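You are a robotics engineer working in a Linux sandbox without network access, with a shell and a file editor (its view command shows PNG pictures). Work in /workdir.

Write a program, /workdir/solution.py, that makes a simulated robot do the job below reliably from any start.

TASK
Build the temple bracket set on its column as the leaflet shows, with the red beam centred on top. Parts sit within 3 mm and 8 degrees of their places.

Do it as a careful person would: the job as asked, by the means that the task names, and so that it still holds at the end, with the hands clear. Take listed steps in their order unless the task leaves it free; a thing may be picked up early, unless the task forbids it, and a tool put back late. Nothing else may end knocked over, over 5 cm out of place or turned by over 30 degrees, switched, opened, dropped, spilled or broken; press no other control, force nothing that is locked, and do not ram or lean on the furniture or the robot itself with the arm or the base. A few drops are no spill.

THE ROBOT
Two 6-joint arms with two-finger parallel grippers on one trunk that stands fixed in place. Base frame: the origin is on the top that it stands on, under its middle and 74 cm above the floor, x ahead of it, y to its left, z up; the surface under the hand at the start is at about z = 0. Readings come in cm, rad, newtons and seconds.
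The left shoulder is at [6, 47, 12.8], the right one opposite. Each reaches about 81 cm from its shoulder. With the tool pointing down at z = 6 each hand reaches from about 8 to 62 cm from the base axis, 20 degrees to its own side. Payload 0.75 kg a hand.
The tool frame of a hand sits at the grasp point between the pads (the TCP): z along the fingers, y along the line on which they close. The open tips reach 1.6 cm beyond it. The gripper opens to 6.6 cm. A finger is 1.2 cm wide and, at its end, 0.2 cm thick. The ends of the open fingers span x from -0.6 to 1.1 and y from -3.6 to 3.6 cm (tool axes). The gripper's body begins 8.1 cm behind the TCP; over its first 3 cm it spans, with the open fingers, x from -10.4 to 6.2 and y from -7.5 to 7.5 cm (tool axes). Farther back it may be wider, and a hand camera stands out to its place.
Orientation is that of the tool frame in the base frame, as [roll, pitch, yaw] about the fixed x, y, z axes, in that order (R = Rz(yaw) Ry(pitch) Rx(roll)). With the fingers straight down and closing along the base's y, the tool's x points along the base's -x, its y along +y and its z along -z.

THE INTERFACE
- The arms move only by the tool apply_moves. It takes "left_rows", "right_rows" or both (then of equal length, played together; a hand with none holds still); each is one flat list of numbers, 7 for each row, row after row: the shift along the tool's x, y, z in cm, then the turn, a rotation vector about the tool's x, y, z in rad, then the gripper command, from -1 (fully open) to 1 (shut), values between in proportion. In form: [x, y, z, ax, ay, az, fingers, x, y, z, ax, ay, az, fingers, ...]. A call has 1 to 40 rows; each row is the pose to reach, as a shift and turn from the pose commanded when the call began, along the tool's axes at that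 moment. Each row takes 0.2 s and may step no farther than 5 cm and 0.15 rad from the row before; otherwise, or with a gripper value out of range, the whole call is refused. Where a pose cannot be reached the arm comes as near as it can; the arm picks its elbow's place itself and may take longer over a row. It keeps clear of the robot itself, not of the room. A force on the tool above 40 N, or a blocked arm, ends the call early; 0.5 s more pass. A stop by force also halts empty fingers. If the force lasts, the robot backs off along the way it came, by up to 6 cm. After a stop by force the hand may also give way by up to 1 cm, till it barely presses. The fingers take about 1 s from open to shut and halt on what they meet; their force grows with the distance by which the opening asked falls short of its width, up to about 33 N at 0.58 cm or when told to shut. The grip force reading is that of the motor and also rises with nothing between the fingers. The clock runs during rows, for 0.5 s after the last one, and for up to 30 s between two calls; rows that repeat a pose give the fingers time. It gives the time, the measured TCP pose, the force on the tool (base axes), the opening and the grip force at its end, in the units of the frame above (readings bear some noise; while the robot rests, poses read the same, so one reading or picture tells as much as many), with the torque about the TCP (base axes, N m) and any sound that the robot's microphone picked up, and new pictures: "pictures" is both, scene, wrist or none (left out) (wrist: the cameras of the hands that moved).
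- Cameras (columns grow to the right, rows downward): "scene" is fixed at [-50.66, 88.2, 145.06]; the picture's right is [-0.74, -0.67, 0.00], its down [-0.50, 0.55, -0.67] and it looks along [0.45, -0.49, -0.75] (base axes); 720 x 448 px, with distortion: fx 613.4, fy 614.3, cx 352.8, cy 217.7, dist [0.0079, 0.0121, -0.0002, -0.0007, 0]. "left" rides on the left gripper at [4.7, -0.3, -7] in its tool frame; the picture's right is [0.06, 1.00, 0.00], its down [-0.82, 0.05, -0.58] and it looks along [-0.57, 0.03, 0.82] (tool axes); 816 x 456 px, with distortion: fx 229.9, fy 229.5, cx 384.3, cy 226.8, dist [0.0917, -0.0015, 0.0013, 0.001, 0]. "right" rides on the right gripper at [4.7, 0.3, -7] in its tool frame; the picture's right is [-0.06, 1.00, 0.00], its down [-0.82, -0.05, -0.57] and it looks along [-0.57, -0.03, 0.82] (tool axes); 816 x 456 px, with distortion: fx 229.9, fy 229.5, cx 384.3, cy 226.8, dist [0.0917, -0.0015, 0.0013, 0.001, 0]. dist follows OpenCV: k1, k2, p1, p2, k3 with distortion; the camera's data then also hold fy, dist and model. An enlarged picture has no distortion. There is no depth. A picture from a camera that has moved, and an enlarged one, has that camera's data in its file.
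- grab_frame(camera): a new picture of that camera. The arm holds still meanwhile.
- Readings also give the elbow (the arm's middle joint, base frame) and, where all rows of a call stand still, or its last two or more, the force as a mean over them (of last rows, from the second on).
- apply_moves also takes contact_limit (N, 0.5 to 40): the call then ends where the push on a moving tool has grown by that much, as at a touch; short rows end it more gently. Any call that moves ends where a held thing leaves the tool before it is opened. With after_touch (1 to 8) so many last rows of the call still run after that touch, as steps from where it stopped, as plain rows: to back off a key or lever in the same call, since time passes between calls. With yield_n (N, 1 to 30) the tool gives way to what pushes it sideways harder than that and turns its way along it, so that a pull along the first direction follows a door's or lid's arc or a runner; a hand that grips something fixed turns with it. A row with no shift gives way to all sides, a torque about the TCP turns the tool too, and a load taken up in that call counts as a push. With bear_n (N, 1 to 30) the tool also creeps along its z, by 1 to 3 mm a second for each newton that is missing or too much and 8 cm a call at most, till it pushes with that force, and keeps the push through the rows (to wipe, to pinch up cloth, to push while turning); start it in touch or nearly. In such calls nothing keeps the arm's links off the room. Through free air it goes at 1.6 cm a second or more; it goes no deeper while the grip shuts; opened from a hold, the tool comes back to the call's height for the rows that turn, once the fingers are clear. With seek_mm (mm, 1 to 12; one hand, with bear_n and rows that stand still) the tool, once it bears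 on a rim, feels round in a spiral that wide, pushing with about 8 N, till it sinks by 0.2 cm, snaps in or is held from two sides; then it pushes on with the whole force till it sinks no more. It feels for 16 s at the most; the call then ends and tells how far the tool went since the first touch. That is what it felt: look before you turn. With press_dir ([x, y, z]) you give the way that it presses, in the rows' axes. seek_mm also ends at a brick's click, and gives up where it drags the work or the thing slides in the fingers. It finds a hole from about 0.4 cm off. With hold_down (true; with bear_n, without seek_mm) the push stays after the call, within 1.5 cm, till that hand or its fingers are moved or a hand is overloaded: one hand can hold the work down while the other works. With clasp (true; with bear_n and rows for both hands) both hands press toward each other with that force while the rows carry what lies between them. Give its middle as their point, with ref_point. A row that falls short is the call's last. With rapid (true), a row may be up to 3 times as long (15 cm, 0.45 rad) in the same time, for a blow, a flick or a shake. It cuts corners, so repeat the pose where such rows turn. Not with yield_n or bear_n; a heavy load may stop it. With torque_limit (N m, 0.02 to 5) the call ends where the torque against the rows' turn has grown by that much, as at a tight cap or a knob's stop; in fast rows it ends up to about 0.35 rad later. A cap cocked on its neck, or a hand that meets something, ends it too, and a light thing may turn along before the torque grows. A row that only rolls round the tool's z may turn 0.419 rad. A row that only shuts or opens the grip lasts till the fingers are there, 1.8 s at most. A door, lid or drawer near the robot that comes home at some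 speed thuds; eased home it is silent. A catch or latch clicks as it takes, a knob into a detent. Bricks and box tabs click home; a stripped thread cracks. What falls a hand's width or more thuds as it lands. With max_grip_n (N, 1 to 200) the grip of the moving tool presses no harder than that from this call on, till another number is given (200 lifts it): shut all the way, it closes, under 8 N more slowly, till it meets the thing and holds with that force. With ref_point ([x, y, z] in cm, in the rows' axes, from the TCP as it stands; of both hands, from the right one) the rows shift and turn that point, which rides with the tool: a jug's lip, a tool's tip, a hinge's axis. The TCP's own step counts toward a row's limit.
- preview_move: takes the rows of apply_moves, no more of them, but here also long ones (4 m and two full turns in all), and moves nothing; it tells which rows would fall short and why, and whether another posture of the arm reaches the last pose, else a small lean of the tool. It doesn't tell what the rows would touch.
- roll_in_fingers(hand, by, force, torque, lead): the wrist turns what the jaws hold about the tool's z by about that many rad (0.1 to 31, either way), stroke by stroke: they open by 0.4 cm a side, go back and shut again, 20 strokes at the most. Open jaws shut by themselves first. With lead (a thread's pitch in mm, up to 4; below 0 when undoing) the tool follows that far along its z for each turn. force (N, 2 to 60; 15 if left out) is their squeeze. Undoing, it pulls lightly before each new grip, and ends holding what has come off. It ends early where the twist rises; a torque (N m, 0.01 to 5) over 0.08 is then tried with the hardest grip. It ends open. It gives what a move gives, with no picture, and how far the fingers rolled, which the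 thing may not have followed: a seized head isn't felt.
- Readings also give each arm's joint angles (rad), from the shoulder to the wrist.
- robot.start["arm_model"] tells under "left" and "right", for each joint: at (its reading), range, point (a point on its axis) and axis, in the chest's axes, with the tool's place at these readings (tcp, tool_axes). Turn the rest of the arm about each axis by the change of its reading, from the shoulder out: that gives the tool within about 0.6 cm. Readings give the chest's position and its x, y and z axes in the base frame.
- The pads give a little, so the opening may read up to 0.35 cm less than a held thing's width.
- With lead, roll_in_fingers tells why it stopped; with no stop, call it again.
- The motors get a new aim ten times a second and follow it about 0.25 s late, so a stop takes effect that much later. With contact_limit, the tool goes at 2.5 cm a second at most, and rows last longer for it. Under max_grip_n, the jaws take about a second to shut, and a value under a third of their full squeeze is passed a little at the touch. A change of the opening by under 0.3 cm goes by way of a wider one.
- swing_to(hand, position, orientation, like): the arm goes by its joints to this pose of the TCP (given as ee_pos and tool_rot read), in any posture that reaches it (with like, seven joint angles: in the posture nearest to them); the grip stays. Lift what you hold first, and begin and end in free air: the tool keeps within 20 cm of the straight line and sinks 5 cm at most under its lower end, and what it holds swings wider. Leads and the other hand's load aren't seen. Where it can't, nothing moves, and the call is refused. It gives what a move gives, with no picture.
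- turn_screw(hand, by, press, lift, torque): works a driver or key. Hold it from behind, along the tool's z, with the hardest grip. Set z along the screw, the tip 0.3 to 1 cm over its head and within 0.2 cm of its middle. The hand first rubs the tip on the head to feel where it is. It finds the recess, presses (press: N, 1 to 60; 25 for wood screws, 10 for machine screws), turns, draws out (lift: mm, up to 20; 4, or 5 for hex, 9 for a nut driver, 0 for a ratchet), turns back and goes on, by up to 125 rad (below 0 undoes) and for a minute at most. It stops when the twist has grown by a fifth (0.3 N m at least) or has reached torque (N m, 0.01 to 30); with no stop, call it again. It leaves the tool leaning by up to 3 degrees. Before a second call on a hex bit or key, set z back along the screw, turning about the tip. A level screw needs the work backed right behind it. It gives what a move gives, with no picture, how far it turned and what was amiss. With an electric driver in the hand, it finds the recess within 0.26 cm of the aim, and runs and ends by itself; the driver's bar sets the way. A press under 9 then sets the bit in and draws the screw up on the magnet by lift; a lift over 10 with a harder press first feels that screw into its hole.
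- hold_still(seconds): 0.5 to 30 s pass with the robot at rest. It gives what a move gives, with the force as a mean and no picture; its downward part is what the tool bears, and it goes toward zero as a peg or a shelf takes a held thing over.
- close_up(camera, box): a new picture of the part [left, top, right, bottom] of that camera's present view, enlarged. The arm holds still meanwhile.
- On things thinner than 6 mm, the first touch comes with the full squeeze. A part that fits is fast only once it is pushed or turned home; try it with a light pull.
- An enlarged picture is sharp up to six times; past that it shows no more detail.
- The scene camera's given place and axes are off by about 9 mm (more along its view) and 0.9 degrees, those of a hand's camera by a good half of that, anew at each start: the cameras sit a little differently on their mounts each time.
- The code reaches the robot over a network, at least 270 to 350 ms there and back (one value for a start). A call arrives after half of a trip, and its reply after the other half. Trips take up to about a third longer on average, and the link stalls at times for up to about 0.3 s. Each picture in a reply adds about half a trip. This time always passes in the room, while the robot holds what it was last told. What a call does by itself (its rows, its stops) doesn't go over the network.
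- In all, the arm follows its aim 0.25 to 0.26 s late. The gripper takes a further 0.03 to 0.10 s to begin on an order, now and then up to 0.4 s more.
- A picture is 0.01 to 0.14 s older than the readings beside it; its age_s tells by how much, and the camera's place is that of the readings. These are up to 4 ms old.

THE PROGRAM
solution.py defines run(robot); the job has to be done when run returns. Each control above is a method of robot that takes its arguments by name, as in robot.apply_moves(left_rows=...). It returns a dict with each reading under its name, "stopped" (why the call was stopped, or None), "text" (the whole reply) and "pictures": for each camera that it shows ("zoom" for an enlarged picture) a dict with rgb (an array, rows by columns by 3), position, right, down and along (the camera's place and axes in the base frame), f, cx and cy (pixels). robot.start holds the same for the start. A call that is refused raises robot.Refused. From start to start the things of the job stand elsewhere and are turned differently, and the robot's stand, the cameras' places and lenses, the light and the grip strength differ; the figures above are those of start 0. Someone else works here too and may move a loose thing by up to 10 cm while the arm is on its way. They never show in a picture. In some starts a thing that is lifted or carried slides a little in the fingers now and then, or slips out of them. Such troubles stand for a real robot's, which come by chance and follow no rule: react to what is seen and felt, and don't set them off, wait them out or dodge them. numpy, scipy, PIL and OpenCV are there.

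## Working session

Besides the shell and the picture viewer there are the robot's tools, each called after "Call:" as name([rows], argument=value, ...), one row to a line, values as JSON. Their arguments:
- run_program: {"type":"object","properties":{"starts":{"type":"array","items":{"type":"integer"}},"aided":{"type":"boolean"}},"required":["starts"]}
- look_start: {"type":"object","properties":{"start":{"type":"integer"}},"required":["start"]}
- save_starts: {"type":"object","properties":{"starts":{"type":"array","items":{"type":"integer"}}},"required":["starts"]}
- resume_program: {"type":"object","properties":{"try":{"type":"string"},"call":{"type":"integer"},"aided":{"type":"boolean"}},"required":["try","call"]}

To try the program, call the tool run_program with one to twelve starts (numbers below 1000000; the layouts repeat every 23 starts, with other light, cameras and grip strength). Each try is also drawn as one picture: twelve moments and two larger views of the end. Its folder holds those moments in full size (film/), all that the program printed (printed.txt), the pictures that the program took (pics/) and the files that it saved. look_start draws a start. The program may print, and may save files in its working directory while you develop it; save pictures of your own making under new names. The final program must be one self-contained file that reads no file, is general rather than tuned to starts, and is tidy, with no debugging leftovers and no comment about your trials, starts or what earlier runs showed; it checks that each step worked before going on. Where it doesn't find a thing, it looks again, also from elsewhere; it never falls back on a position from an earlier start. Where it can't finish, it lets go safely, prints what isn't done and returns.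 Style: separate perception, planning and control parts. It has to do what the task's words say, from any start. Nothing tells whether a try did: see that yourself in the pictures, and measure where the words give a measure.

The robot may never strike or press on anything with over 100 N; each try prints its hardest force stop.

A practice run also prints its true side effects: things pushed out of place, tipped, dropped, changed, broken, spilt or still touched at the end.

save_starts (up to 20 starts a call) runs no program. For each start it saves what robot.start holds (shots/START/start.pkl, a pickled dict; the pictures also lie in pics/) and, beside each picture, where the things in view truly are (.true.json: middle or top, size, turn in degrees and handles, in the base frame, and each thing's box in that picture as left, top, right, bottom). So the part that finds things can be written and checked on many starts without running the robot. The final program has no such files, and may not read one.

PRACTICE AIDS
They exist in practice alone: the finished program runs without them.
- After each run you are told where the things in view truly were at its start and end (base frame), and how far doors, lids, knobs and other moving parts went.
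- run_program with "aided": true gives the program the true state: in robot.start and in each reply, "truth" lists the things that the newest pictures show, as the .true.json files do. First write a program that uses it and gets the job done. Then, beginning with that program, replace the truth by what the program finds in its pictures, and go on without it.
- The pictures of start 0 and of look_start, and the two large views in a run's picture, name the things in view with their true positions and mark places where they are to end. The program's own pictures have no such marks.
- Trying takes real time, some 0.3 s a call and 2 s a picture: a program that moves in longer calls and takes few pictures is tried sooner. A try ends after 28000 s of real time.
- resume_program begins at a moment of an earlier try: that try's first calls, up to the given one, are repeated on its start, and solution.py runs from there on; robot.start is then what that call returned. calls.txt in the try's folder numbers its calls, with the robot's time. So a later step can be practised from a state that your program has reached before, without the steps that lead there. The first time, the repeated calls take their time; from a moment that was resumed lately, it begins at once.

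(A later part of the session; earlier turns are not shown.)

```bash
cd /workdir && grep -l BUG runs/043*/* -r 2>/dev/null | head; cat src/j_build.py
```

```text
runs/043_start234/pics/658_zoom.png
runs/043_start234/pics/646_zoom.png
runs/043_start234/pics/245_zoom.png
runs/043_start234/pics/377_zoom.png
runs/043_start234/pics/158_zoom.png
runs/043_start234/solution.py
runs/043_start235/pics/101_zoom.png
runs/043_start235/pics/147_zoom.png
runs/043_start235/pics/573_zoom.png
runs/043_start235/pics/000_right.png
# ======================================================================
# Control: the job
# ======================================================================

REST = {"left": pose((34, 44, 26), DOWN), "right": pose((32, -42, 27), DOWN)}
LOOKOUTS = [np.array([x, y, 2.5]) for y in (24, 4, -16, -36, -58) for x in (20, 42)]

STRADDLING = np.array([0.04, 0.04, 0.06, 0.02, 0.02, 0.015])  # how closely the pads are steered
MOST_ACTIONS, MOST_SETBACKS = 36, 10  # for one step


def within_reach(arm, tool):
    """The pose, drawn in toward the shoulder if the arm cannot stretch so far."""
    inward = (SHOULDER[arm.side] - tool[:3, 3]) * (1, 1, 0)
    for _ in range(60):
        tool = shifted(tool, 0.3 * inward / length(inward) * (stretch(arm.side, arm.reading_for(tool)) > 59.7))
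    return tool


class Joining:
    """Guides a held part into its seat by sight.

    Wood grips wood so well that a part moved sideways under load drags the others over.
    So a part that stands on something is lifted, lined up anew and lowered again.
    """

    # Offsets from its course at which the part is tried in turn.
    probes = [(0, 0)] * 3 + [(0.15, 0), (-0.15, 0), (0, 0.12), (0, -0.12), (0.3, 0), (-0.3, 0)]

    def __init__(self, bench, arm, step, choice):
        self.bench, self.arm, self.step, self.choice = bench, arm, step, choice
        self.part = arm.held
        self.span = np.clip(self.part.shape.high[0], 2.5, 6)
        self.tolerance = np.r_[0.02, 0.02, 0.06, np.array([0.06, 0.06, 0.025]) / self.span]
        self.truing = False
        self.free_error = None  # the hand's error before the part has touched anything
        self.brushes = 0  # how often the structure has moved while the part should have hung free

    def seat(self):
        built = self.bench.built
        frame = built[0].pose @ self.step.place if self.truing else seat_of(self.step, built)
        return alike_poses(self.step.kind, frame)[self.choice]

    def offset(self):
        return offset_from(self.part.pose, self.seat())

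    def height(self):
        return self.offset()[2]

    def course(self, height):
        """The part's pose over its seat on the way in."""
        return pose(height * UP)

    def above(self, height, probe=(0, 0)):
        return self.seat() @ shifted(self.course(height), (*probe, 0)) @ inverse(self.part.local)

    def miss(self, level, probe):
        """How far off its course the part would get to a level if the shoulder lowered it now."""
        offset = offset_from(self.arm.heaved(self.part.pose, level - self.height()), self.seat())
        return np.abs(offset[:2] - self.course(level)[:2, 3] - probe) + (0, self.span * abs(offset[5]) / 3)

    def observe(self):
        if not self.bench.sight_structure(self.arm, self.part, *grip_plays(self.part), self.free_error):
            raise Setback(f"the {self.part.kind.name} and its seat do not show clearly")

    def nudge(self, target, tries=1):
        self.arm.nudge(target, self.part.local[:3, 3], self.tolerance, tries)
        self.observe()

    def line_up(self, level, probe):
        for allowed in np.arange(0.05, 0.13, 0.012):
            before = self.bench.side_view
            self.nudge(self.arm.heaved(self.above(level, probe), 0.35), 4)
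            self.brushes += self.bench.tipped_since(before, self.part)
            if self.brushes > 2:
                raise Setback(f"the {self.part.kind.name} keeps brushing the structure")
            if self.miss(level, probe).max() < allowed and self.height() > level + 0.1:
                break

    def heave_to(self, height):
        way = np.sign(height - self.height())
        for _ in range(3):
            if way * (height - self.height()) > 0.07:
                self.arm.heave(height - self.height())
        self.observe()

    def dips_past(self, level):
        """Lowers the part past a level. If it stands on something there, it is lifted off again."""
        untouched = self.bench.side_view
        self.heave_to(level - 0.42)
        on_peg = self.part.kind is SMALL_BLOCK and self.bench.tipped_since(untouched, self.part)
        if self.height() < level - 0.2 and not on_peg:
            return True
        self.heave_to(level + 0.4)
        return False

    def get_past(self, level):
        for probe in self.probes:
            self.line_up(level, probe)
            if self.dips_past(level):
                return
        raise Setback(f"the {self.part.kind.name} does not go in")

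    def engage(self):
        self.get_past(self.step.entry)

    def lower(self):
        """Goes down until the part is home or stands on something."""
        before = np.inf
        while 0.28 < self.height() < before - 0.15:
            before = self.height()
            self.nudge(self.above(max(before - 0.55, 0.1)))
        return self.height() < 0.45

    def true_up(self):
        """Brings a seated long part into line with the column; the parts below follow within their play."""
        self.truing = True
        for allowed in np.arange(0.08, 0.15, 0.012):
            along, aside, _, _, _, turn = np.abs(self.offset())
            if max(1.3 * along, aside + 0.7 * self.part.shape.high[0] * turn) > allowed or self.height() > 0.35:
                self.nudge(self.above(0.15))

    def approach(self):
        arm, height = self.arm, self.step.entry + 1.1
        self.observe()
        for _ in range(3):
            if stretch(arm.side, arm.reading_for(self.above(self.step.entry))) > 59.9:
                raise Setback(f"the {arm.side} arm cannot reach the seat with this grip")
            arm.slide_to(self.above(height))
            self.observe()
            if unlikeness(arm.tool.pose, self.above(height)) < 0.9:
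                break
        self.free_error = arm.error

    def join(self):
        self.approach()
        self.engage()
        for _ in range(4):
            if self.lower():
                return self.true_up() if self.part.kind.material != WOOD else None
            self.get_past(self.height() + 0.05)
        raise Setback(f"the {self.part.kind.name} does not go home")


class Lapping(Joining):
    """Joins a black arm to a reddish one. Their notches fit too closely to meet by sight alone.

    So the black arm first enters the notch below with its full section, which lines the two up.
    Tilted a little, it then slides along until the lower cheek of its own notch catches.
    """

    def __init__(self, *arguments):
        super().__init__(*arguments)
        self.toward_hand = hand_end(self.arm.grasp())
        self.notch = np.zeros(2)  # where the reddish arm's notch lies while nothing drags at it

    def course(self, height):
        drift = self.notch * (ramp(height, 0.4, 0.9), ramp(height, 1.8, 2.3))
        return shifted(lap_course(self.toward_hand, height), (*drift, 0))

    def miss(self, level, probe):
        return super().miss(level, probe) * (0.5 if level > 2 else 1, 1)

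    def observe(self):
        super().observe()
        reddish = self.bench.built[-1].pose
        along, _, depth = carry(inverse(self.part.pose) @ reddish, ARM_HEIGHT / 2 * UP)
        if self.height() > 1.4:
            self.notch = np.clip(offset_from(reddish, self.seat())[:2], (-0.12, -0.5), (0.12, 0.5))
        elif depth > 0.3:  # the notches have met, which tells where the part lies in the fingers
            self.part.local = self.part.expected = self.part.local @ pose((along - np.clip(along, -0.08, 0.08), 0, 0))

    def hover(self, height):
        self.nudge(self.above(height + 0.3), 2)
        for allowed in (0.05, 0.06, 0.08):
            for _ in range(6):
                if abs(height - self.height()) > 0.04:
                    self.arm.heave(0.8 * (height - self.height()))
            self.observe()
            if abs(height - self.height()) < allowed:
                break

    def slide_to_cheek(self):
        shift = self.notch[0] - 0.15 * self.toward_hand - self.offset()[0]
        self.arm.nudge(shifted(self.arm.tool.pose, shift * self.seat()[:3, 0]), self.part.local[:3, 3],
                       np.array([0.04, 0.04, 0.02, 0.03, 0.03, 0.015]), 3)

    def engage(self):
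        for higher in (0, 0, 0.1, -0.1, 0.05, -0.05, 0.18, -0.18):
            self.get_past(ARM_HEIGHT - 0.1)
            self.hover(ARM_HEIGHT / 2 + higher)
            self.slide_to_cheek()
            if self.dips_past(ARM_HEIGHT / 2 - 0.1):
                return
            self.heave_to(ARM_HEIGHT + 0.2)
        raise Setback(f"the {self.part.kind.name} does not go in")


class Builder:
    def __init__(self, robot):
        self.troubles = (Setback, robot.Refused, ValueError)  # the last from a fit or plan with nothing to go by
        self.arms = [Arm(robot, side) for side in SIDES]
        self.bench = Bench(robot, self.arms)
        self.unsettled = None  # a part left on the structure that is not known to be in its place
        self.sought_in_vain = []  # the kinds that the last search did not find
        self.move = None  # by which the held part was taken

    # ---- getting about

    def obstacles(self, arm):
        other = next(other for other in self.arms if other is not arm)
        return self.bench.fixed() + self.bench.loose + other.bodies() + [*filter(None, (other.held, self.unsettled))]

    def park(self, *arms):
        for arm in arms:
            if unlikeness(arm.tool.pose, REST[arm.side]) > 4:
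                arm.travel_to(REST[arm.side], self.obstacles(arm))

    def go(self, arm, target):
        self.park(*(other for other in self.arms if other is not arm and not other.held))
        arm.expect_error_at(target)
        arm.travel_to(within_reach(arm, target), self.obstacles(arm))

    def withdraw(self, arm, rise):
        raised, back = way_out(arm.tool.pose, rise)
        arm.slide_to(within_reach(arm, raised))
        if not arm.held:
            arm.width = FULL_OPENING
        arm.slide_to(within_reach(arm, back), 3)

    def holder(self):
        return next((arm for arm in self.arms if arm.held), None)

    # ---- finding things

    def calibrate(self, arm):
        """Dark things behind the fingers hide their outline, so the hand moves about until it shows."""
        self.park(arm)
        for share in np.linspace(0.92, 0.7, 8):
            if self.bench.calibrate(arm, share):
                return self.park(arm)
            arm.travel_to(shifted(REST[arm.side], RANDOM.uniform((-5, -5, -2), (5, 5, 2))), self.obstacles(arm))
        raise Setback(f"the {arm.side} camera does not show the fingers clearly")

    def begin(self):
        """Finds the cameras, the room and the parts."""
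        bench = self.bench
        for arm in self.arms:
            self.calibrate(arm)
        bench.loose.clear()
        bench.measure_leaflet()
        bench.survey()
        for part in distinct(bench.glimpsed, 0.65):
            bench.adopt(part)
        right = self.arms[1]  # its look also takes it out of the view of the wall
        for part in sorted(bench.loose, key=lambda part: KINDS.index(part.kind)):
            if self.look_at(part.middle, [right]) and bench.scan(right, part.middle, 20):
                bench.recentre(right)
                break
        bench.measure_wall()
        self.search(COLUMN)
        if bench.wall_too_near():
            bench.measure_wall()
        bench.built = [part for part in bench.loose if part.kind is COLUMN]
        bench.loose.remove(*bench.built)

    def look_at(self, point, arms):
        """Turns the camera of one of the arms on a point, if one can get there, and gives that arm."""
        cost, arm, tool = viewpoint(arms, point, self.bench.fixed() + self.bench.loose, self.bench.built)
        if cost < HOPELESS and self.attempt(self.go, arm, tool):
            return arm
        return None

    def search(self, wanted):
        """Looks for missing parts with the hands' cameras: where something was glimpsed,
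        then on top of the structure, then all over the bench."""
        bench, visited, lookouts = self.bench, [], list(LOOKOUTS)
        while bench.missing() and lookouts:
            suspects = [part for part in bench.suspects() if all(apart(part, other) > 3 for other in visited)]
            if suspects and len(visited) < 6 + len(LOOKOUTS) - len(lookouts):
                visited.append(suspects[0])
                self.look_into(suspects[0])
            elif arm := self.look_at(point := lookouts.pop(0), self.arms):
                bench.scan(arm, point, 22)
        self.sought_in_vain = bench.missing()
        if not any(part.kind is wanted for part in bench.loose):
            raise Setback(f"the {wanted.name} is not to be seen")

    def look_into(self, suspect):
        bench, point = self.bench, suspect.middle + UP
        if arm := self.look_at(point, self.arms):
            bench.scan(arm, point, 18)
            if bench.built and suspect.kind in bench.missing() and bench.vacant(suspect):
                bench.rummage(arm, suspect.kind, point)

    def look_around(self, step):
        bench = self.bench
        self.park(*self.arms)
        if bench.missing() == self.sought_in_vain:  # one part may have been taken for another
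            bench.loose.clear()
        bench.survey()
        on_top = bench.built[0].pose @ pose((step.place[2, 3] + step.entry + 0.5) * UP)
        bench.glimpsed[Part(step.kind, on_top)] = 0.25
        self.search(step.kind)

    # ---- handling parts

    def planner(self, step):
        return Planner(self.arms, self.bench.fixed(), self.bench.loose, step, seat_of(step, self.bench.built))

    def take(self, move):
        arm, part, giver = move.arm, move.part, self.holder()
        if move.cost >= HOPELESS:
            self.bench.forget(part)
            raise Setback(f"the {part.kind.name} cannot be taken")
        planned = part.pose
        arm.width = FULL_OPENING
        self.go(arm, way_out(planned @ move.tool, 2.6)[1])
        if part.parent or part.askew:
            self.require_sight(arm, part)
        else:
            self.bench.scan(arm, planned[:3, 3], 18, sought=part)
        if not part.parent and (part not in self.bench.loose or unlikeness(part.pose, planned) > 2):
            raise Setback(f"the {part.kind.name} is not where it was")
        self.straddle(move)
        self.close_on(move)
        if giver:
            giver.held = None
            giver.set_fingers(FULL_OPENING)
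        self.withdraw(giver or arm, 2.6)

    def require_sight(self, arm, part):
        if not self.bench.sight(arm, part):
            self.unsettled = None
            if part.askew:
                self.bench.forget(part)
            raise Setback(f"the {part.kind.name} does not show under the hand")

    def straddle(self, move):
        """Brings the open fingers around the part, by sight. If one lands on it, they rise again."""
        arm, part = move.arm, move.part
        arm.set_fingers(move.grasp.opening)
        for _ in range(3):
            arm.slide_to(way_out(part.pose @ move.tool, 2.8)[0], 2.5)
            self.require_sight(arm, part)
            for rise in (2.4, 0.1):
                arm.nudge(way_out(part.pose @ move.tool, rise)[0], PAD, STRADDLING, 2)
            self.require_sight(arm, part)
            if np.abs(carry(part.pose @ move.tool, PAD) - carry(arm.tool.pose, PAD)).max() < 0.5:
                return arm.nudge(part.pose @ move.tool, PAD, STRADDLING, 2)
        raise Setback(f"the hand does not get around the {part.kind.name}")

    def close_on(self, move):
        arm, part = move.arm, move.part
        seen = inverse(arm.tool.pose) @ part.pose
        arm.set_fingers(0)
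        if abs(arm.opening - move.grasp.width + 0.05) > 0.35:
            arm.set_fingers(move.grasp.opening)
            raise Setback(f"the fingers did not close squarely on the {part.kind.name}")
        slip = difference(seen @ move.tool @ pose(PAD), pose(PAD)) * (1, 0, 1, 0, 1, 0)
        self.bench.forget(part)
        part.attach(arm.tool)
        part.expected = part.local = moved(pose(PAD), slip) @ pose(-PAD) @ inverse(move.grasp.tool)
        arm.held, part.askew, self.unsettled, self.move = part, False, None, move

    def require_held(self, arm):
        if not self.bench.sight_held(arm):
            raise Setback(f"the {arm.held.kind.name} does not show in the hand")

    def let_go(self, arm):
        part, arm.held = arm.held, None
        part.attach(None)
        arm.set_fingers(arm.opening + 0.9)
        return part

    def set_down(self, arm, spot):
        part = arm.held
        costs = place_costs(arm, part.kind, spot, [arm.grasp()], self.bench.fixed() + self.bench.loose, 2)
        spot = alike_poses(part.kind, spot)[costs.argmin()]
        self.go(arm, shifted(spot, 5.5 * UP) @ inverse(part.local))
        self.bench.sight_held(arm)
        arm.slide_to(shifted(spot, 1.2 * UP) @ inverse(part.local), 2)
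        arm.slide_to(shifted(spot, -0.4 * UP) @ inverse(part.local), 0.6)
        self.let_go(arm)
        part.local = spot if fallen(spot) else upright(*part.pose[:2, 3], 0, yaw_of(part.pose))
        self.bench.loose.append(part)
        self.withdraw(arm, 2.6)
        if tilt_of(spot) > 0.05:
            self.bench.scan(arm, part.middle, 12, sought=part)

    def put_aside(self, arm, step):
        self.set_down(arm, self.planner(step).spot_for_held(arm))

    def hand_over(self, giver, step):
        """Rights a long part by passing it to the other hand."""
        frame, move = self.planner(step).handover(giver)
        if move.cost < HOPELESS:
            self.go(giver, frame @ inverse(giver.held.local))
            self.require_held(giver)
        self.take(move)

    # ---- building

    def insert(self, arm, step):
        bench = self.bench
        choice = building_costs(arm, step, seat_of(step, bench.built), [arm.grasp()], bench.fixed(), 1).argmin()
        joining = (Lapping if step.kind.material == BLACK else Joining)(bench, arm, step, choice)
        self.go(arm, joining.above(step.entry + 3.2))
        joining.join()
        offset = joining.offset()
        part = self.unsettled = self.let_go(arm)
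        part.local = joining.seat() @ upright(*offset[:2], 0, offset[5])
        part.attach(bench.built[step.base])
        self.withdraw(arm, 2)
        self.inspect(arm, step)

    def inspect(self, arm, step):
        """Checks that the part just left on the structure sits in its place."""
        part, bench = self.unsettled, self.bench
        if not bench.sight_structure(arm, part, 2 * play_of(part.kind), UNKNOWN_SEAT):
            self.unsettled = None
            raise Setback(f"the {part.kind.name} does not show on the structure")
        seat = seat_of(step, bench.built)
        offset = offset_from(nearest_alike(part.kind, part.pose, seat), seat)
        if (np.abs(offset) > (0.2, 0.2, 0.25, 0.08, 0.08, 0.12)).any():
            raise Setback(f"the {part.kind.name} does not sit right")
        part.expected = part.local = inverse(part.parent.pose) @ seat @ upright(*offset[:2], 0, offset[5])
        bench.built.append(part)
        self.unsettled = None

    def advance(self, step, setbacks):
        """Does the next thing that the step needs."""
        bench, arm = self.bench, self.holder()
        if step.kind is COLUMN:
            self.begin()
        elif arm:
            self.move.uses += 1
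            if self.move.uses == 1 and self.move.spot is not None:
                self.set_down(arm, self.move.spot)
            elif self.move.uses <= 2 and self.move.spot is None and self.move.grasp.builds:
                self.insert(arm, step)
            elif self.move.uses <= 3 and arm.holds_sideways():
                self.hand_over(arm, step)
            else:
                self.put_aside(arm, step)
        else:
            parts = [self.unsettled] if self.unsettled else [part for part in bench.loose if part.kind is step.kind]
            if self.unsettled or (parts and bench.missing() in ([], self.sought_in_vain)):
                self.take(self.planner(step).plan(parts, 1.5 * max(setbacks - 1, 0)))
            else:
                self.look_around(step)

    def get_clear(self):
        """After a setback: notes a part that has slipped out, and backs the hands off whatever they are near."""
        for arm in sorted(self.arms, key=lambda arm: arm.held is not None):
            if arm.held:
                arm.set_fingers(0)
                if arm.opening < min(0.6 * self.move.grasp.width, 2):
                    arm.held = None
            if clearance(carry(arm.tool.pose, arm.outline_points()), self.obstacles(arm)).min() < 1.5:
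                self.withdraw(arm, 3)
            if not arm.held:
                arm.width = FULL_OPENING

    def attempt(self, action, *arguments):
        try:
            action(*arguments)
        except self.troubles as trouble:
            print(f"Setback: {trouble}")
            return False
        return True

    def build(self):
        for number, step in enumerate(STEPS):
            setbacks = 0
            for _ in range(MOST_ACTIONS):
                if len(self.bench.built) == number and setbacks < MOST_SETBACKS:
                    if not self.attempt(self.advance, step, setbacks):
                        setbacks += 1
                        self.attempt(self.get_clear)
            if len(self.bench.built) == number:
                print("Not done: " + ", ".join(later.kind.name for later in STEPS[number:]))
                for _ in range(3):
                    if (arm := self.holder()) and not self.attempt(self.put_aside, arm, step):
                        self.attempt(self.get_clear)
                break
        for arm in self.arms:
            self.attempt(self.park, arm)


def run(robot):
    Builder(robot).build()
```

```bash
cd /workdir && cat src/i_watch.py; cat src/a_head.py
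```

```text
# ======================================================================
# Perception: keeping track of the bench
# ======================================================================

NEEDED = {kind: sum(step.kind is kind for step in STEPS) for kind in KINDS}
BENCH_LOW, BENCH_HIGH = np.array([0.0, -84.0]), np.array([76.0, 42.0])
FAR_BENCH = cuboid((20, 75), (-90, 30), [0])

# Likely errors along and about a part's own axes.
UNKNOWN_SEAT = np.array([0.25, 0.12, 0.45, 0.04, 0.06, 0.05])
SIDE_VIEW = np.array([0.6, 0.6, 0.3, 0.012, 0.012, 0.05])
TILTED = np.array([0.2, 0.2, 0.2, 0.03, 0.03, 0.02])
ASKEW = np.array([0.4, 0.4, 0.4, 0.15, 0.1, 0.1])
ASTRAY = np.array([0.6, 0.6, 0.3, 0.02, 0.02, 0.02])

# How far a held part is likely to shift about the pads, and how far it may slip, in the tool's axes.
IN_GRIP = np.array([0.06, 0.04, 0.05, 0.012, 0.025, 0.012])
SLIPPED = np.array([0.5, 0.1, 0.4, 0.03, 0.15, 0.04])


def play_of(kind):
    """How far a part can shift once it is built in."""
    if kind is LARGE_BLOCK:
        return np.array([0.03, 0.03, 0.01, 0.006, 0.006, 0.02])
    if kind is SMALL_BLOCK:
        return np.array([0.03, 0.03, 0.015, 0.006, 0.006, 0.04])
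    return np.array([0.08, 0.04, 0.015, 0.008, 0.008, 0.012])


class Bench:
    """What stands where, as the cameras show it."""

    def __init__(self, robot, arms):
        self.robot, self.arms = robot, arms
        lens = robot.start["pictures"]["scene"]
        self.scene = Body(None, camera_pose(lens))
        self.scene_view = Picture(lens, self.scene)
        self.loose, self.built, self.room = [], [], []
        self.glimpsed = {}  # parts that may be there, each with how sure it is
        self.left_end = 10.0
        self.side_camera = None  # the scene camera, swinging about the column
        self.side_view = None  # its latest picture

    def fixed(self):
        """What must not be touched. Left of the kit, the bench is taken to be full of other things."""
        self.left_end = max([self.left_end] + [part.corners[:, 1].max() for part in self.loose])
        return [TABLE, MAST, *BASES, Body(CLUTTER, pose((0, self.left_end, 0))), *self.room, *self.built]

    def unbuilt(self):
        return [kind for kind in KINDS if any(step.kind is kind for step in STEPS[len(self.built):])]

    def missing(self):
        present = [part.kind for part in self.loose + self.built + [arm.held for arm in self.arms if arm.held]]
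        return [kind for kind in KINDS for _ in range(present.count(kind), NEEDED[kind])]

    def vacant(self, part):
        """Whether a part could lie there: on the bench, short of its cluttered end, and not in another one."""
        on_bench = (BENCH_LOW - 3 < part.middle[:2]).all() and (part.middle[:2] < BENCH_HIGH - 5).all()
        return on_bench and not any(overlap(part, other) for other in self.loose + self.built)

    def suspects(self):
        """Glimpses that may be missing parts, the likeliest first."""
        missing = self.missing()
        return distinct({part: sureness for part, sureness in self.glimpsed.items()
                         if part.kind in missing and self.vacant(part)}, 0.18)

    def scene_picture(self, points, camera=None):
        pixels = np.clip(self.scene_view.project(np.array(points)), 0, self.scene_view.size)
        return enlarged(self.robot, "scene", camera or self.scene, [*pixels.min(0), *pixels.max(0)])

    def robot_bodies(self):
        return [MAST, *BASES, *(body for arm in self.arms for body in arm.bodies())]

    def survey(self):
        """Looks the bench over with the scene camera."""
        self.glimpsed = {}
        covers = self.robot_bodies() + self.built + self.room[:1]
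        for first in np.linspace(BENCH_LOW[1], BENCH_HIGH[1] - 42, 4):
            picture = self.scene_picture(cuboid((BENCH_LOW[0], BENCH_HIGH[0]), (first, first + 42), [0]))
            low, high = (BENCH_LOW[0] - 4, first - 8), (BENCH_HIGH[0], first + 50)
            self.glimpsed |= find_parts(picture, self.unbuilt(), low, high, covers=covers)

    def adopt(self, part):
        may_have_fallen = self.built and part.middle[1] < self.left_end + 4
        if part.kind in self.missing() and self.vacant(part) and (may_have_fallen or not fallen(part.pose)):
            self.loose.append(part)

    def forget(self, part):
        if part in self.loose:
            self.loose.remove(part)

    def measure_leaflet(self):
        """Finds the leaflet and the wall behind it. The wall to the right is taken to be near for the time being."""
        leaflet = find_leaflet(self.scene_picture(FAR_BENCH))
        self.room = [leaflet, Body(WALL, pose((leaflet.pose[0, 3] + LEAFLET_DEPTH, 0, 0))), side_wall(NEAREST_WALL)]

    def right_end(self):
        return min([0.0] + [part.corners[:, 1].min() for part in self.loose])

    def measure_wall(self):
        nearest = min(NEAREST_WALL, self.right_end() - 1.5)
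        self.room[2] = find_wall(self.scene_picture(FAR_BENCH), nearest, self.robot_bodies())

    def wall_too_near(self):
        return self.right_end() < self.room[2].pose[1, 3] - 1

    def recentre(self, arm):
        """Shifts all that the scene camera has placed so that it agrees with an arm's readings."""
        shift = -arm.error[:3] * (1, 1, 0)
        for body in {self.scene, arm.tool, *self.loose, *self.glimpsed, *self.room[:2]}:
            body.local = shifted(body.local, shift)
        arm.errors_seen.clear()
        arm.confirm()

    def calibrate(self, arm, share):
        """Finds where the hand's camera sits, from the outline of the fingers."""
        sigma = np.array([0.3, 0.3, 0.5, 0.005, 0.005, 0.005])
        matches = best_fit([arm.look(0.2, 0.75)], arm.fingers, {arm.camera: sigma}, tries=120, enough=1)
        return all(match.holds(share) for match in matches.values())

    def scan(self, arm, centre, radius, sought=None):
        """Looks for parts around a place with a hand's camera. Those that lie within reach of where
        they were known to be tell where the hand is. A sought part that is not there is given up."""
        picture, covers = arm.look(0, 0.75), arm.fingers + self.built
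        reach = 2.5 if arm.errors_seen else 6
        doubt = np.array([0, 0, 0.6, 0.04, 0.04, 0])
        found = find_parts(picture, self.unbuilt(), centre[:2] - radius, centre[:2] + radius, doubt, covers,
                           [sought] if sought else [])
        self.glimpsed |= {Part(part.kind, part.pose): sureness for part, sureness in found.items()}
        known = {part for part in found for old in self.loose if part.kind is old.kind and apart(part, old) < reach}
        parts = distinct({part: sureness + 0.25 * (part in known) for part, sureness in found.items()}, 0.8)
        if parts:
            freedom = {part: in_own_axes(part.pose, SLIDE) for part in parts}
            freedom[arm.tool] = np.array([0.05, 0.05, 0.5, 0.035, 0.035, 0.005])
            matches = best_fit([picture], parts, freedom, covers, tries=4)
            parts = [part for part in parts if matches[part].holds()]
        pairs = {}
        for part, old in sorted(itertools.product(parts, self.loose), key=lambda pair: apart(*pair)):
            if part.kind is old.kind and apart(part, old) < reach and part not in pairs and old not in pairs.values():
                pairs[part] = old
        unmoved = {part: old for part, old in pairs.items() if length(turn_between(part, old)[:2]) < 0.1}
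        if unmoved:
            register([arm.tool, *parts], unmoved)
            arm.confirm()
        if sought and sought not in pairs.values() and (parts or not self.sight(arm, sought, 0.8)):
            self.forget(sought)
        for part, old in pairs.items():
            if part in unmoved or old is sought:
                old.local = nearest_alike(old.kind, part.pose, old.pose)
        for part in parts:
            self.adopt(part)
        return bool(pairs)

    def rummage(self, arm, kind, centre):
        """Looks around a point for a part that leans on others or lies on top of them."""
        picture, known = arm.look(), self.built + self.loose
        best_fit([picture], known, {arm.tool: np.maximum(arm.doubt, TILTED)}, arm.fingers)
        pictures = [picture, self.side_picture(self.built)]
        for part in distinct(find_askew(pictures, kind, centre, self.robot_bodies() + known), 0.78):
            part.askew = True
            self.adopt(part)

    def sight(self, arm, part, share=0.6):
        """Finds the hand's pose over a part that it is about to take."""
        if part.rides_on(self.built[0]):
            return self.sight_structure(arm, part, play_of(part.kind), UNKNOWN_SEAT)
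        others = [other for other in self.loose if other is not part and apart(other, part) < 14]
        picture, covers = arm.look(), self.robot_bodies() + self.built
        freedom = {arm.tool: np.maximum(arm.doubt, TILTED / 2) * (2 if part.parent else 1), part: ASKEW * part.askew}
        before = {node: node.local for node in freedom}
        for widening in (1, 2):
            best_fit([picture], [part], scaled(freedom, widening), covers, 8 * widening ** 2)
            if fit([picture], [part], scaled(freedom, 0.5), covers + others)[part].holds(share):
                arm.confirm()
                return True
            restore(before)
        return False

    def sight_held(self, arm):
        """Finds the held part's pose in the hand."""
        part = arm.held
        play, wide_play = grip_plays(part)
        return settle([arm.look()], [part], {part: play}, {part: (wide_play, [part])}, arm.fingers)[part].holds(0.5)

    def side_picture(self, bodies):
        """A picture of the structure from the scene camera, whose pose is fitted to the bodies."""
        column = self.built[0].pose
        if not self.side_camera:
            self.side_camera = Body(None, self.scene.local)
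            self.side_camera.attach(Body(None, column))
        self.side_view = self.scene_picture(carry(column, round_taper([(9, 0), (13, 21)])), self.side_camera)
        pivot = self.side_camera.parent
        settle([self.side_view], bodies, {pivot: SIDE_VIEW / 6}, {pivot: (SIDE_VIEW, self.built)}, self.robot_bodies())
        return self.side_view

    def tipped_since(self, side_view, held):
        return movement(side_view, self.side_view, self.built[2:] or self.built, self.robot_bodies() + [held]) > 0.95

    def sight_structure(self, arm, part, play, wide_play, free_error=None):
        """Finds the hand's pose at the structure, and that of a part on or over it, from above and from the side.

        Parts that follow the hand would pass for a change of its error, were it not held to the free error.
        """
        bodies = [*self.built, part]
        pictures = [arm.look_for(bodies)]
        freedom = {arm.tool: arm.doubt, **{old: play_of(old.kind) for old in self.built[1:]}, part: play}
        before = {node: node.local for node in freedom}
        for doubt in (np.maximum(arm.doubt, TILTED), ASTRAY, ASTRAY):
            matches = settle(pictures, bodies, freedom, {arm.tool: (doubt, self.built)}, arm.fingers)
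            if overall([matches[old] for old in self.built]).holds(0.55):
                break
            restore(before)
        else:
            self.find_structure()
            return False
        pictures.append(self.side_picture(bodies))
        freedom |= {self.side_camera.parent: SIDE_VIEW / 6, arm.tool: np.minimum(arm.doubt, TILTED / 3)}
        arm.tool.expected = None if free_error is None else moved(arm.reading, free_error)
        matches = settle(pictures, bodies, freedom, {part: (wide_play, [part])}, self.robot_bodies())
        arm.confirm()
        return matches[part].holds(0.5)

    def find_structure(self):
        """Finds the structure with the scene camera, in case it has been moved."""
        column, covers = self.built[0], self.robot_bodies()
        picture, before = self.scene_picture(carry(column.pose, round_taper([(19, 0), (22, 20)]))), column.local
        matches = settle([picture], self.built, {column: 2 * SLIDE}, {}, covers)
        for _ in range(150):
            if overall(matches.values()).holds(0.7, 40):
                break
            column.local = before @ upright(*RANDOM.uniform(-11, 11, 2), 0, RANDOM.normal(0, 0.3))
            fit([picture], self.built, {column: 4 * SLIDE}, covers)
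            matches = fit([picture], self.built, {column: SLIDE}, covers)
        if not overall(matches.values()).holds(0.7, 40) or unlikeness(column.local, before) < 1:
            column.local = before
        else:
            self.side_camera = None


def grip_plays(part):
    """How far a held part is likely to have shifted, and how far it may have slipped."""
    lengthwise = np.array([0.2 * (part.kind is BEAM), 0, 0, 0, 0, 0])  # its ends are out of sight when it is taken
    wedged = np.array([0, 0, 0, 0.1 * (part.kind is SMALL_BLOCK), 0, 0])
    return in_own_axes(part.local, IN_GRIP) + lengthwise, in_own_axes(part.local, SLIPPED + wedged)


def apart(first, second):
    return length((first.middle - second.middle)[:2])


def turn_between(first, second):
    return difference(second.pose, nearest_alike(first.kind, first.pose, second.pose))[3:]


def register(bodies, pairs):
    """Turns and shifts bodies together so that the new poses in the pairs agree with the old ones."""
    turns = np.array([turn_between(new, old)[2] for new, old in pairs.items()])
    turns = turns[np.abs(turns) < 0.15]
    change = upright(0, 0, 0, np.median(turns) if turns.size else 0)
    change[:2, 3] = np.median([old.middle - carry(change, new.middle) for new, old in pairs.items()], axis=0)[:2]
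    for body in bodies:
        body.local = change @ body.local


"""Builds the temple bracket set on its column.

Lengths are in cm, angles in rad, poses are 4 x 4 matrices in the base frame.
The file has four parts: geometry, perception, planning and control.
"""
import itertools
from dataclasses import dataclass, replace

import cv2
import numpy as np
from scipy.linalg import block_diag
from scipy.ndimage import gaussian_filter1d, maximum_filter1d, median_filter, uniform_filter1d
from scipy.spatial import ConvexHull
from scipy.spatial.transform import Rotation

# ======================================================================
# Geometry
# ======================================================================

UP = np.array([0.0, 0.0, 1.0])
RANDOM = np.random.default_rng(0)


def rot(vector):
    return cv2.Rodrigues(np.asarray(vector, float))[0]


def rotvec(matrix):
    return Rotation.from_matrix(matrix).as_rotvec()


def rot_x(angle):
    return rot([angle, 0, 0])


def rot_y(angle):
    return rot([0, angle, 0])


def rot_z(angle):
    return rot([0, 0, angle])


def pose(position=(0, 0, 0), rotation=None):
    result = np.eye(4)
    result[:3, 3] = position
    if rotation is not None:
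        result[:3, :3] = rotation
    return result


def upright(x, y, z, yaw):
    return pose((x, y, z), rot_z(yaw))


def inverse(frame):
    return pose(-frame[:3, :3].T @ frame[:3, 3], frame[:3, :3].T)


def carry(frame, points):
    """Points given in a frame, expressed in the frame's parent."""
    return np.asarray(points, float) @ frame[:3, :3].T + frame[:3, 3]


def shifted(frame, shift):
    return pose(frame[:3, 3] + shift, frame[:3, :3])


def moved(frame, step):
    """The frame after a shift and a turn about its origin, both in base axes."""
    return pose(frame[:3, 3] + step[:3], rot(step[3:]) @ frame[:3, :3])


def difference(frame, origin):
    """The step for which moved(origin, step) is the frame."""
    return np.r_[frame[:3, 3] - origin[:3, 3], rotvec(frame[:3, :3] @ origin[:3, :3].T)]


def offset_from(frame, origin):
    """Shift and turn of a frame from another, in the axes of the other."""
    return difference(inverse(origin) @ frame, np.eye(4))


def yaw_of(frame):
    return np.arctan2(frame[1, 0], frame[0, 0])


def tilt_of(frame):
    return np.arccos(np.clip(frame[2, 2], -1, 1))


def length(vector):
    return np.sqrt(np.einsum("...i,...i", vector, vector))


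def unlikeness(frame, other):
    """About how far apart a part's points lie in two poses."""
    return length(difference(frame, other) * (1, 1, 1, 8, 8, 8))


def in_own_axes(frame, play):
    """Likely errors along and about the axes of a frame's parent, taken into the frame's own."""
    return length(np.kron(np.eye(2), frame[:3, :3].T) * play)


def ramp(value, low, high):
    """0 at low, 1 at high, linear between them."""
    return np.clip((value - low) / (high - low), 0, 1)


ANYTHING, WOOD, REDDISH, RED, BLACK, GOLD, STONE, PRINT, UNSURE = range(9)


class Solid:
    """A convex piece of one material."""

    def __init__(self, corners, material=UNSURE):
        self.corners = np.array(corners, float)
        self.material = material
        self.centre = (self.corners.min(0) + self.corners.max(0)) / 2
        self.radius = length(self.corners - self.centre).max()
        hull = ConvexHull(self.corners)
        self.planes = np.unique(hull.equations.round(6) + 0.0, axis=0)
        normals = hull.equations[:, :3]
        self.edges = np.array([
            [*self.corners[np.delete(hull.simplices[face], k)], normals[face], normals[other]]
            for (face, k), other in np.ndenumerate(hull.neighbors)
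            if other > face and normals[face] @ normals[other] < 0.9995])


class Shape:
    """A rigid union of solids. An edge holds its two ends and its two faces' normals."""

    def __init__(self, solids):
        self.solids = solids
        self.edges = np.concatenate([solid.edges for solid in solids])
        self.corners = np.concatenate([solid.corners for solid in solids])
        self.low, self.high = self.corners.min(0), self.corners.max(0)
        self.middle = (self.low + self.high) / 2

    def distance(self, points, limit):
        """Distance of points from the surface, below zero inside, cut off at the limit."""
        bound = length(np.maximum(np.maximum(self.low - points, points - self.high), 0))
        result = np.minimum(bound, limit)
        near = bound < limit
        if near.any():
            gap = np.min([(points[near] @ solid.planes[:, :3].T + solid.planes[:, 3]).max(1)
                          for solid in self.solids], axis=0)
            result[near] = np.minimum(np.where(gap > 0, np.maximum(gap, bound[near]), gap), limit)
        return result


def resting(shape, rotation):
    """The pose in which a shape, turned so, touches the table with its middle over the origin."""
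    corners = shape.corners @ rotation.T
    return pose(-(corners.min(0) + corners.max(0) * (1, 1, 0)) / (2, 2, 1), rotation)


class Body:
    """A frame that may have a shape, and that rides on its parent."""

    def __init__(self, shape=None, local=np.eye(4), parent=None):
        self.shape, self.local, self.parent = shape, local, parent
        self.expected = None  # the local pose that fits are drawn to, if not the last one

    @property
    def pose(self):
        return self.parent.pose @ self.local if self.parent else self.local

    def rides_on(self, other):
        return self is other or (self.parent is not None and self.parent.rides_on(other))

    def attach(self, parent):
        self.local = inverse(parent.pose) @ self.pose if parent else self.pose
        self.parent, self.expected = parent, None


def cuboid(xs, ys, zs):
    return list(itertools.product(xs, ys, zs))


def block(xs, ys, zs):
    return Shape([Solid(cuboid(xs, ys, zs))])


def square_taper(levels, x=0.0):
    return [point for half, z in levels for point in cuboid((x - half, x + half), (-half, half), [z])]


def round_taper(levels):
    angles = np.arange(36) * np.pi / 18
    return [(r * np.cos(angle), r * np.sin(angle), z) for r, z in levels for angle in angles]
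```

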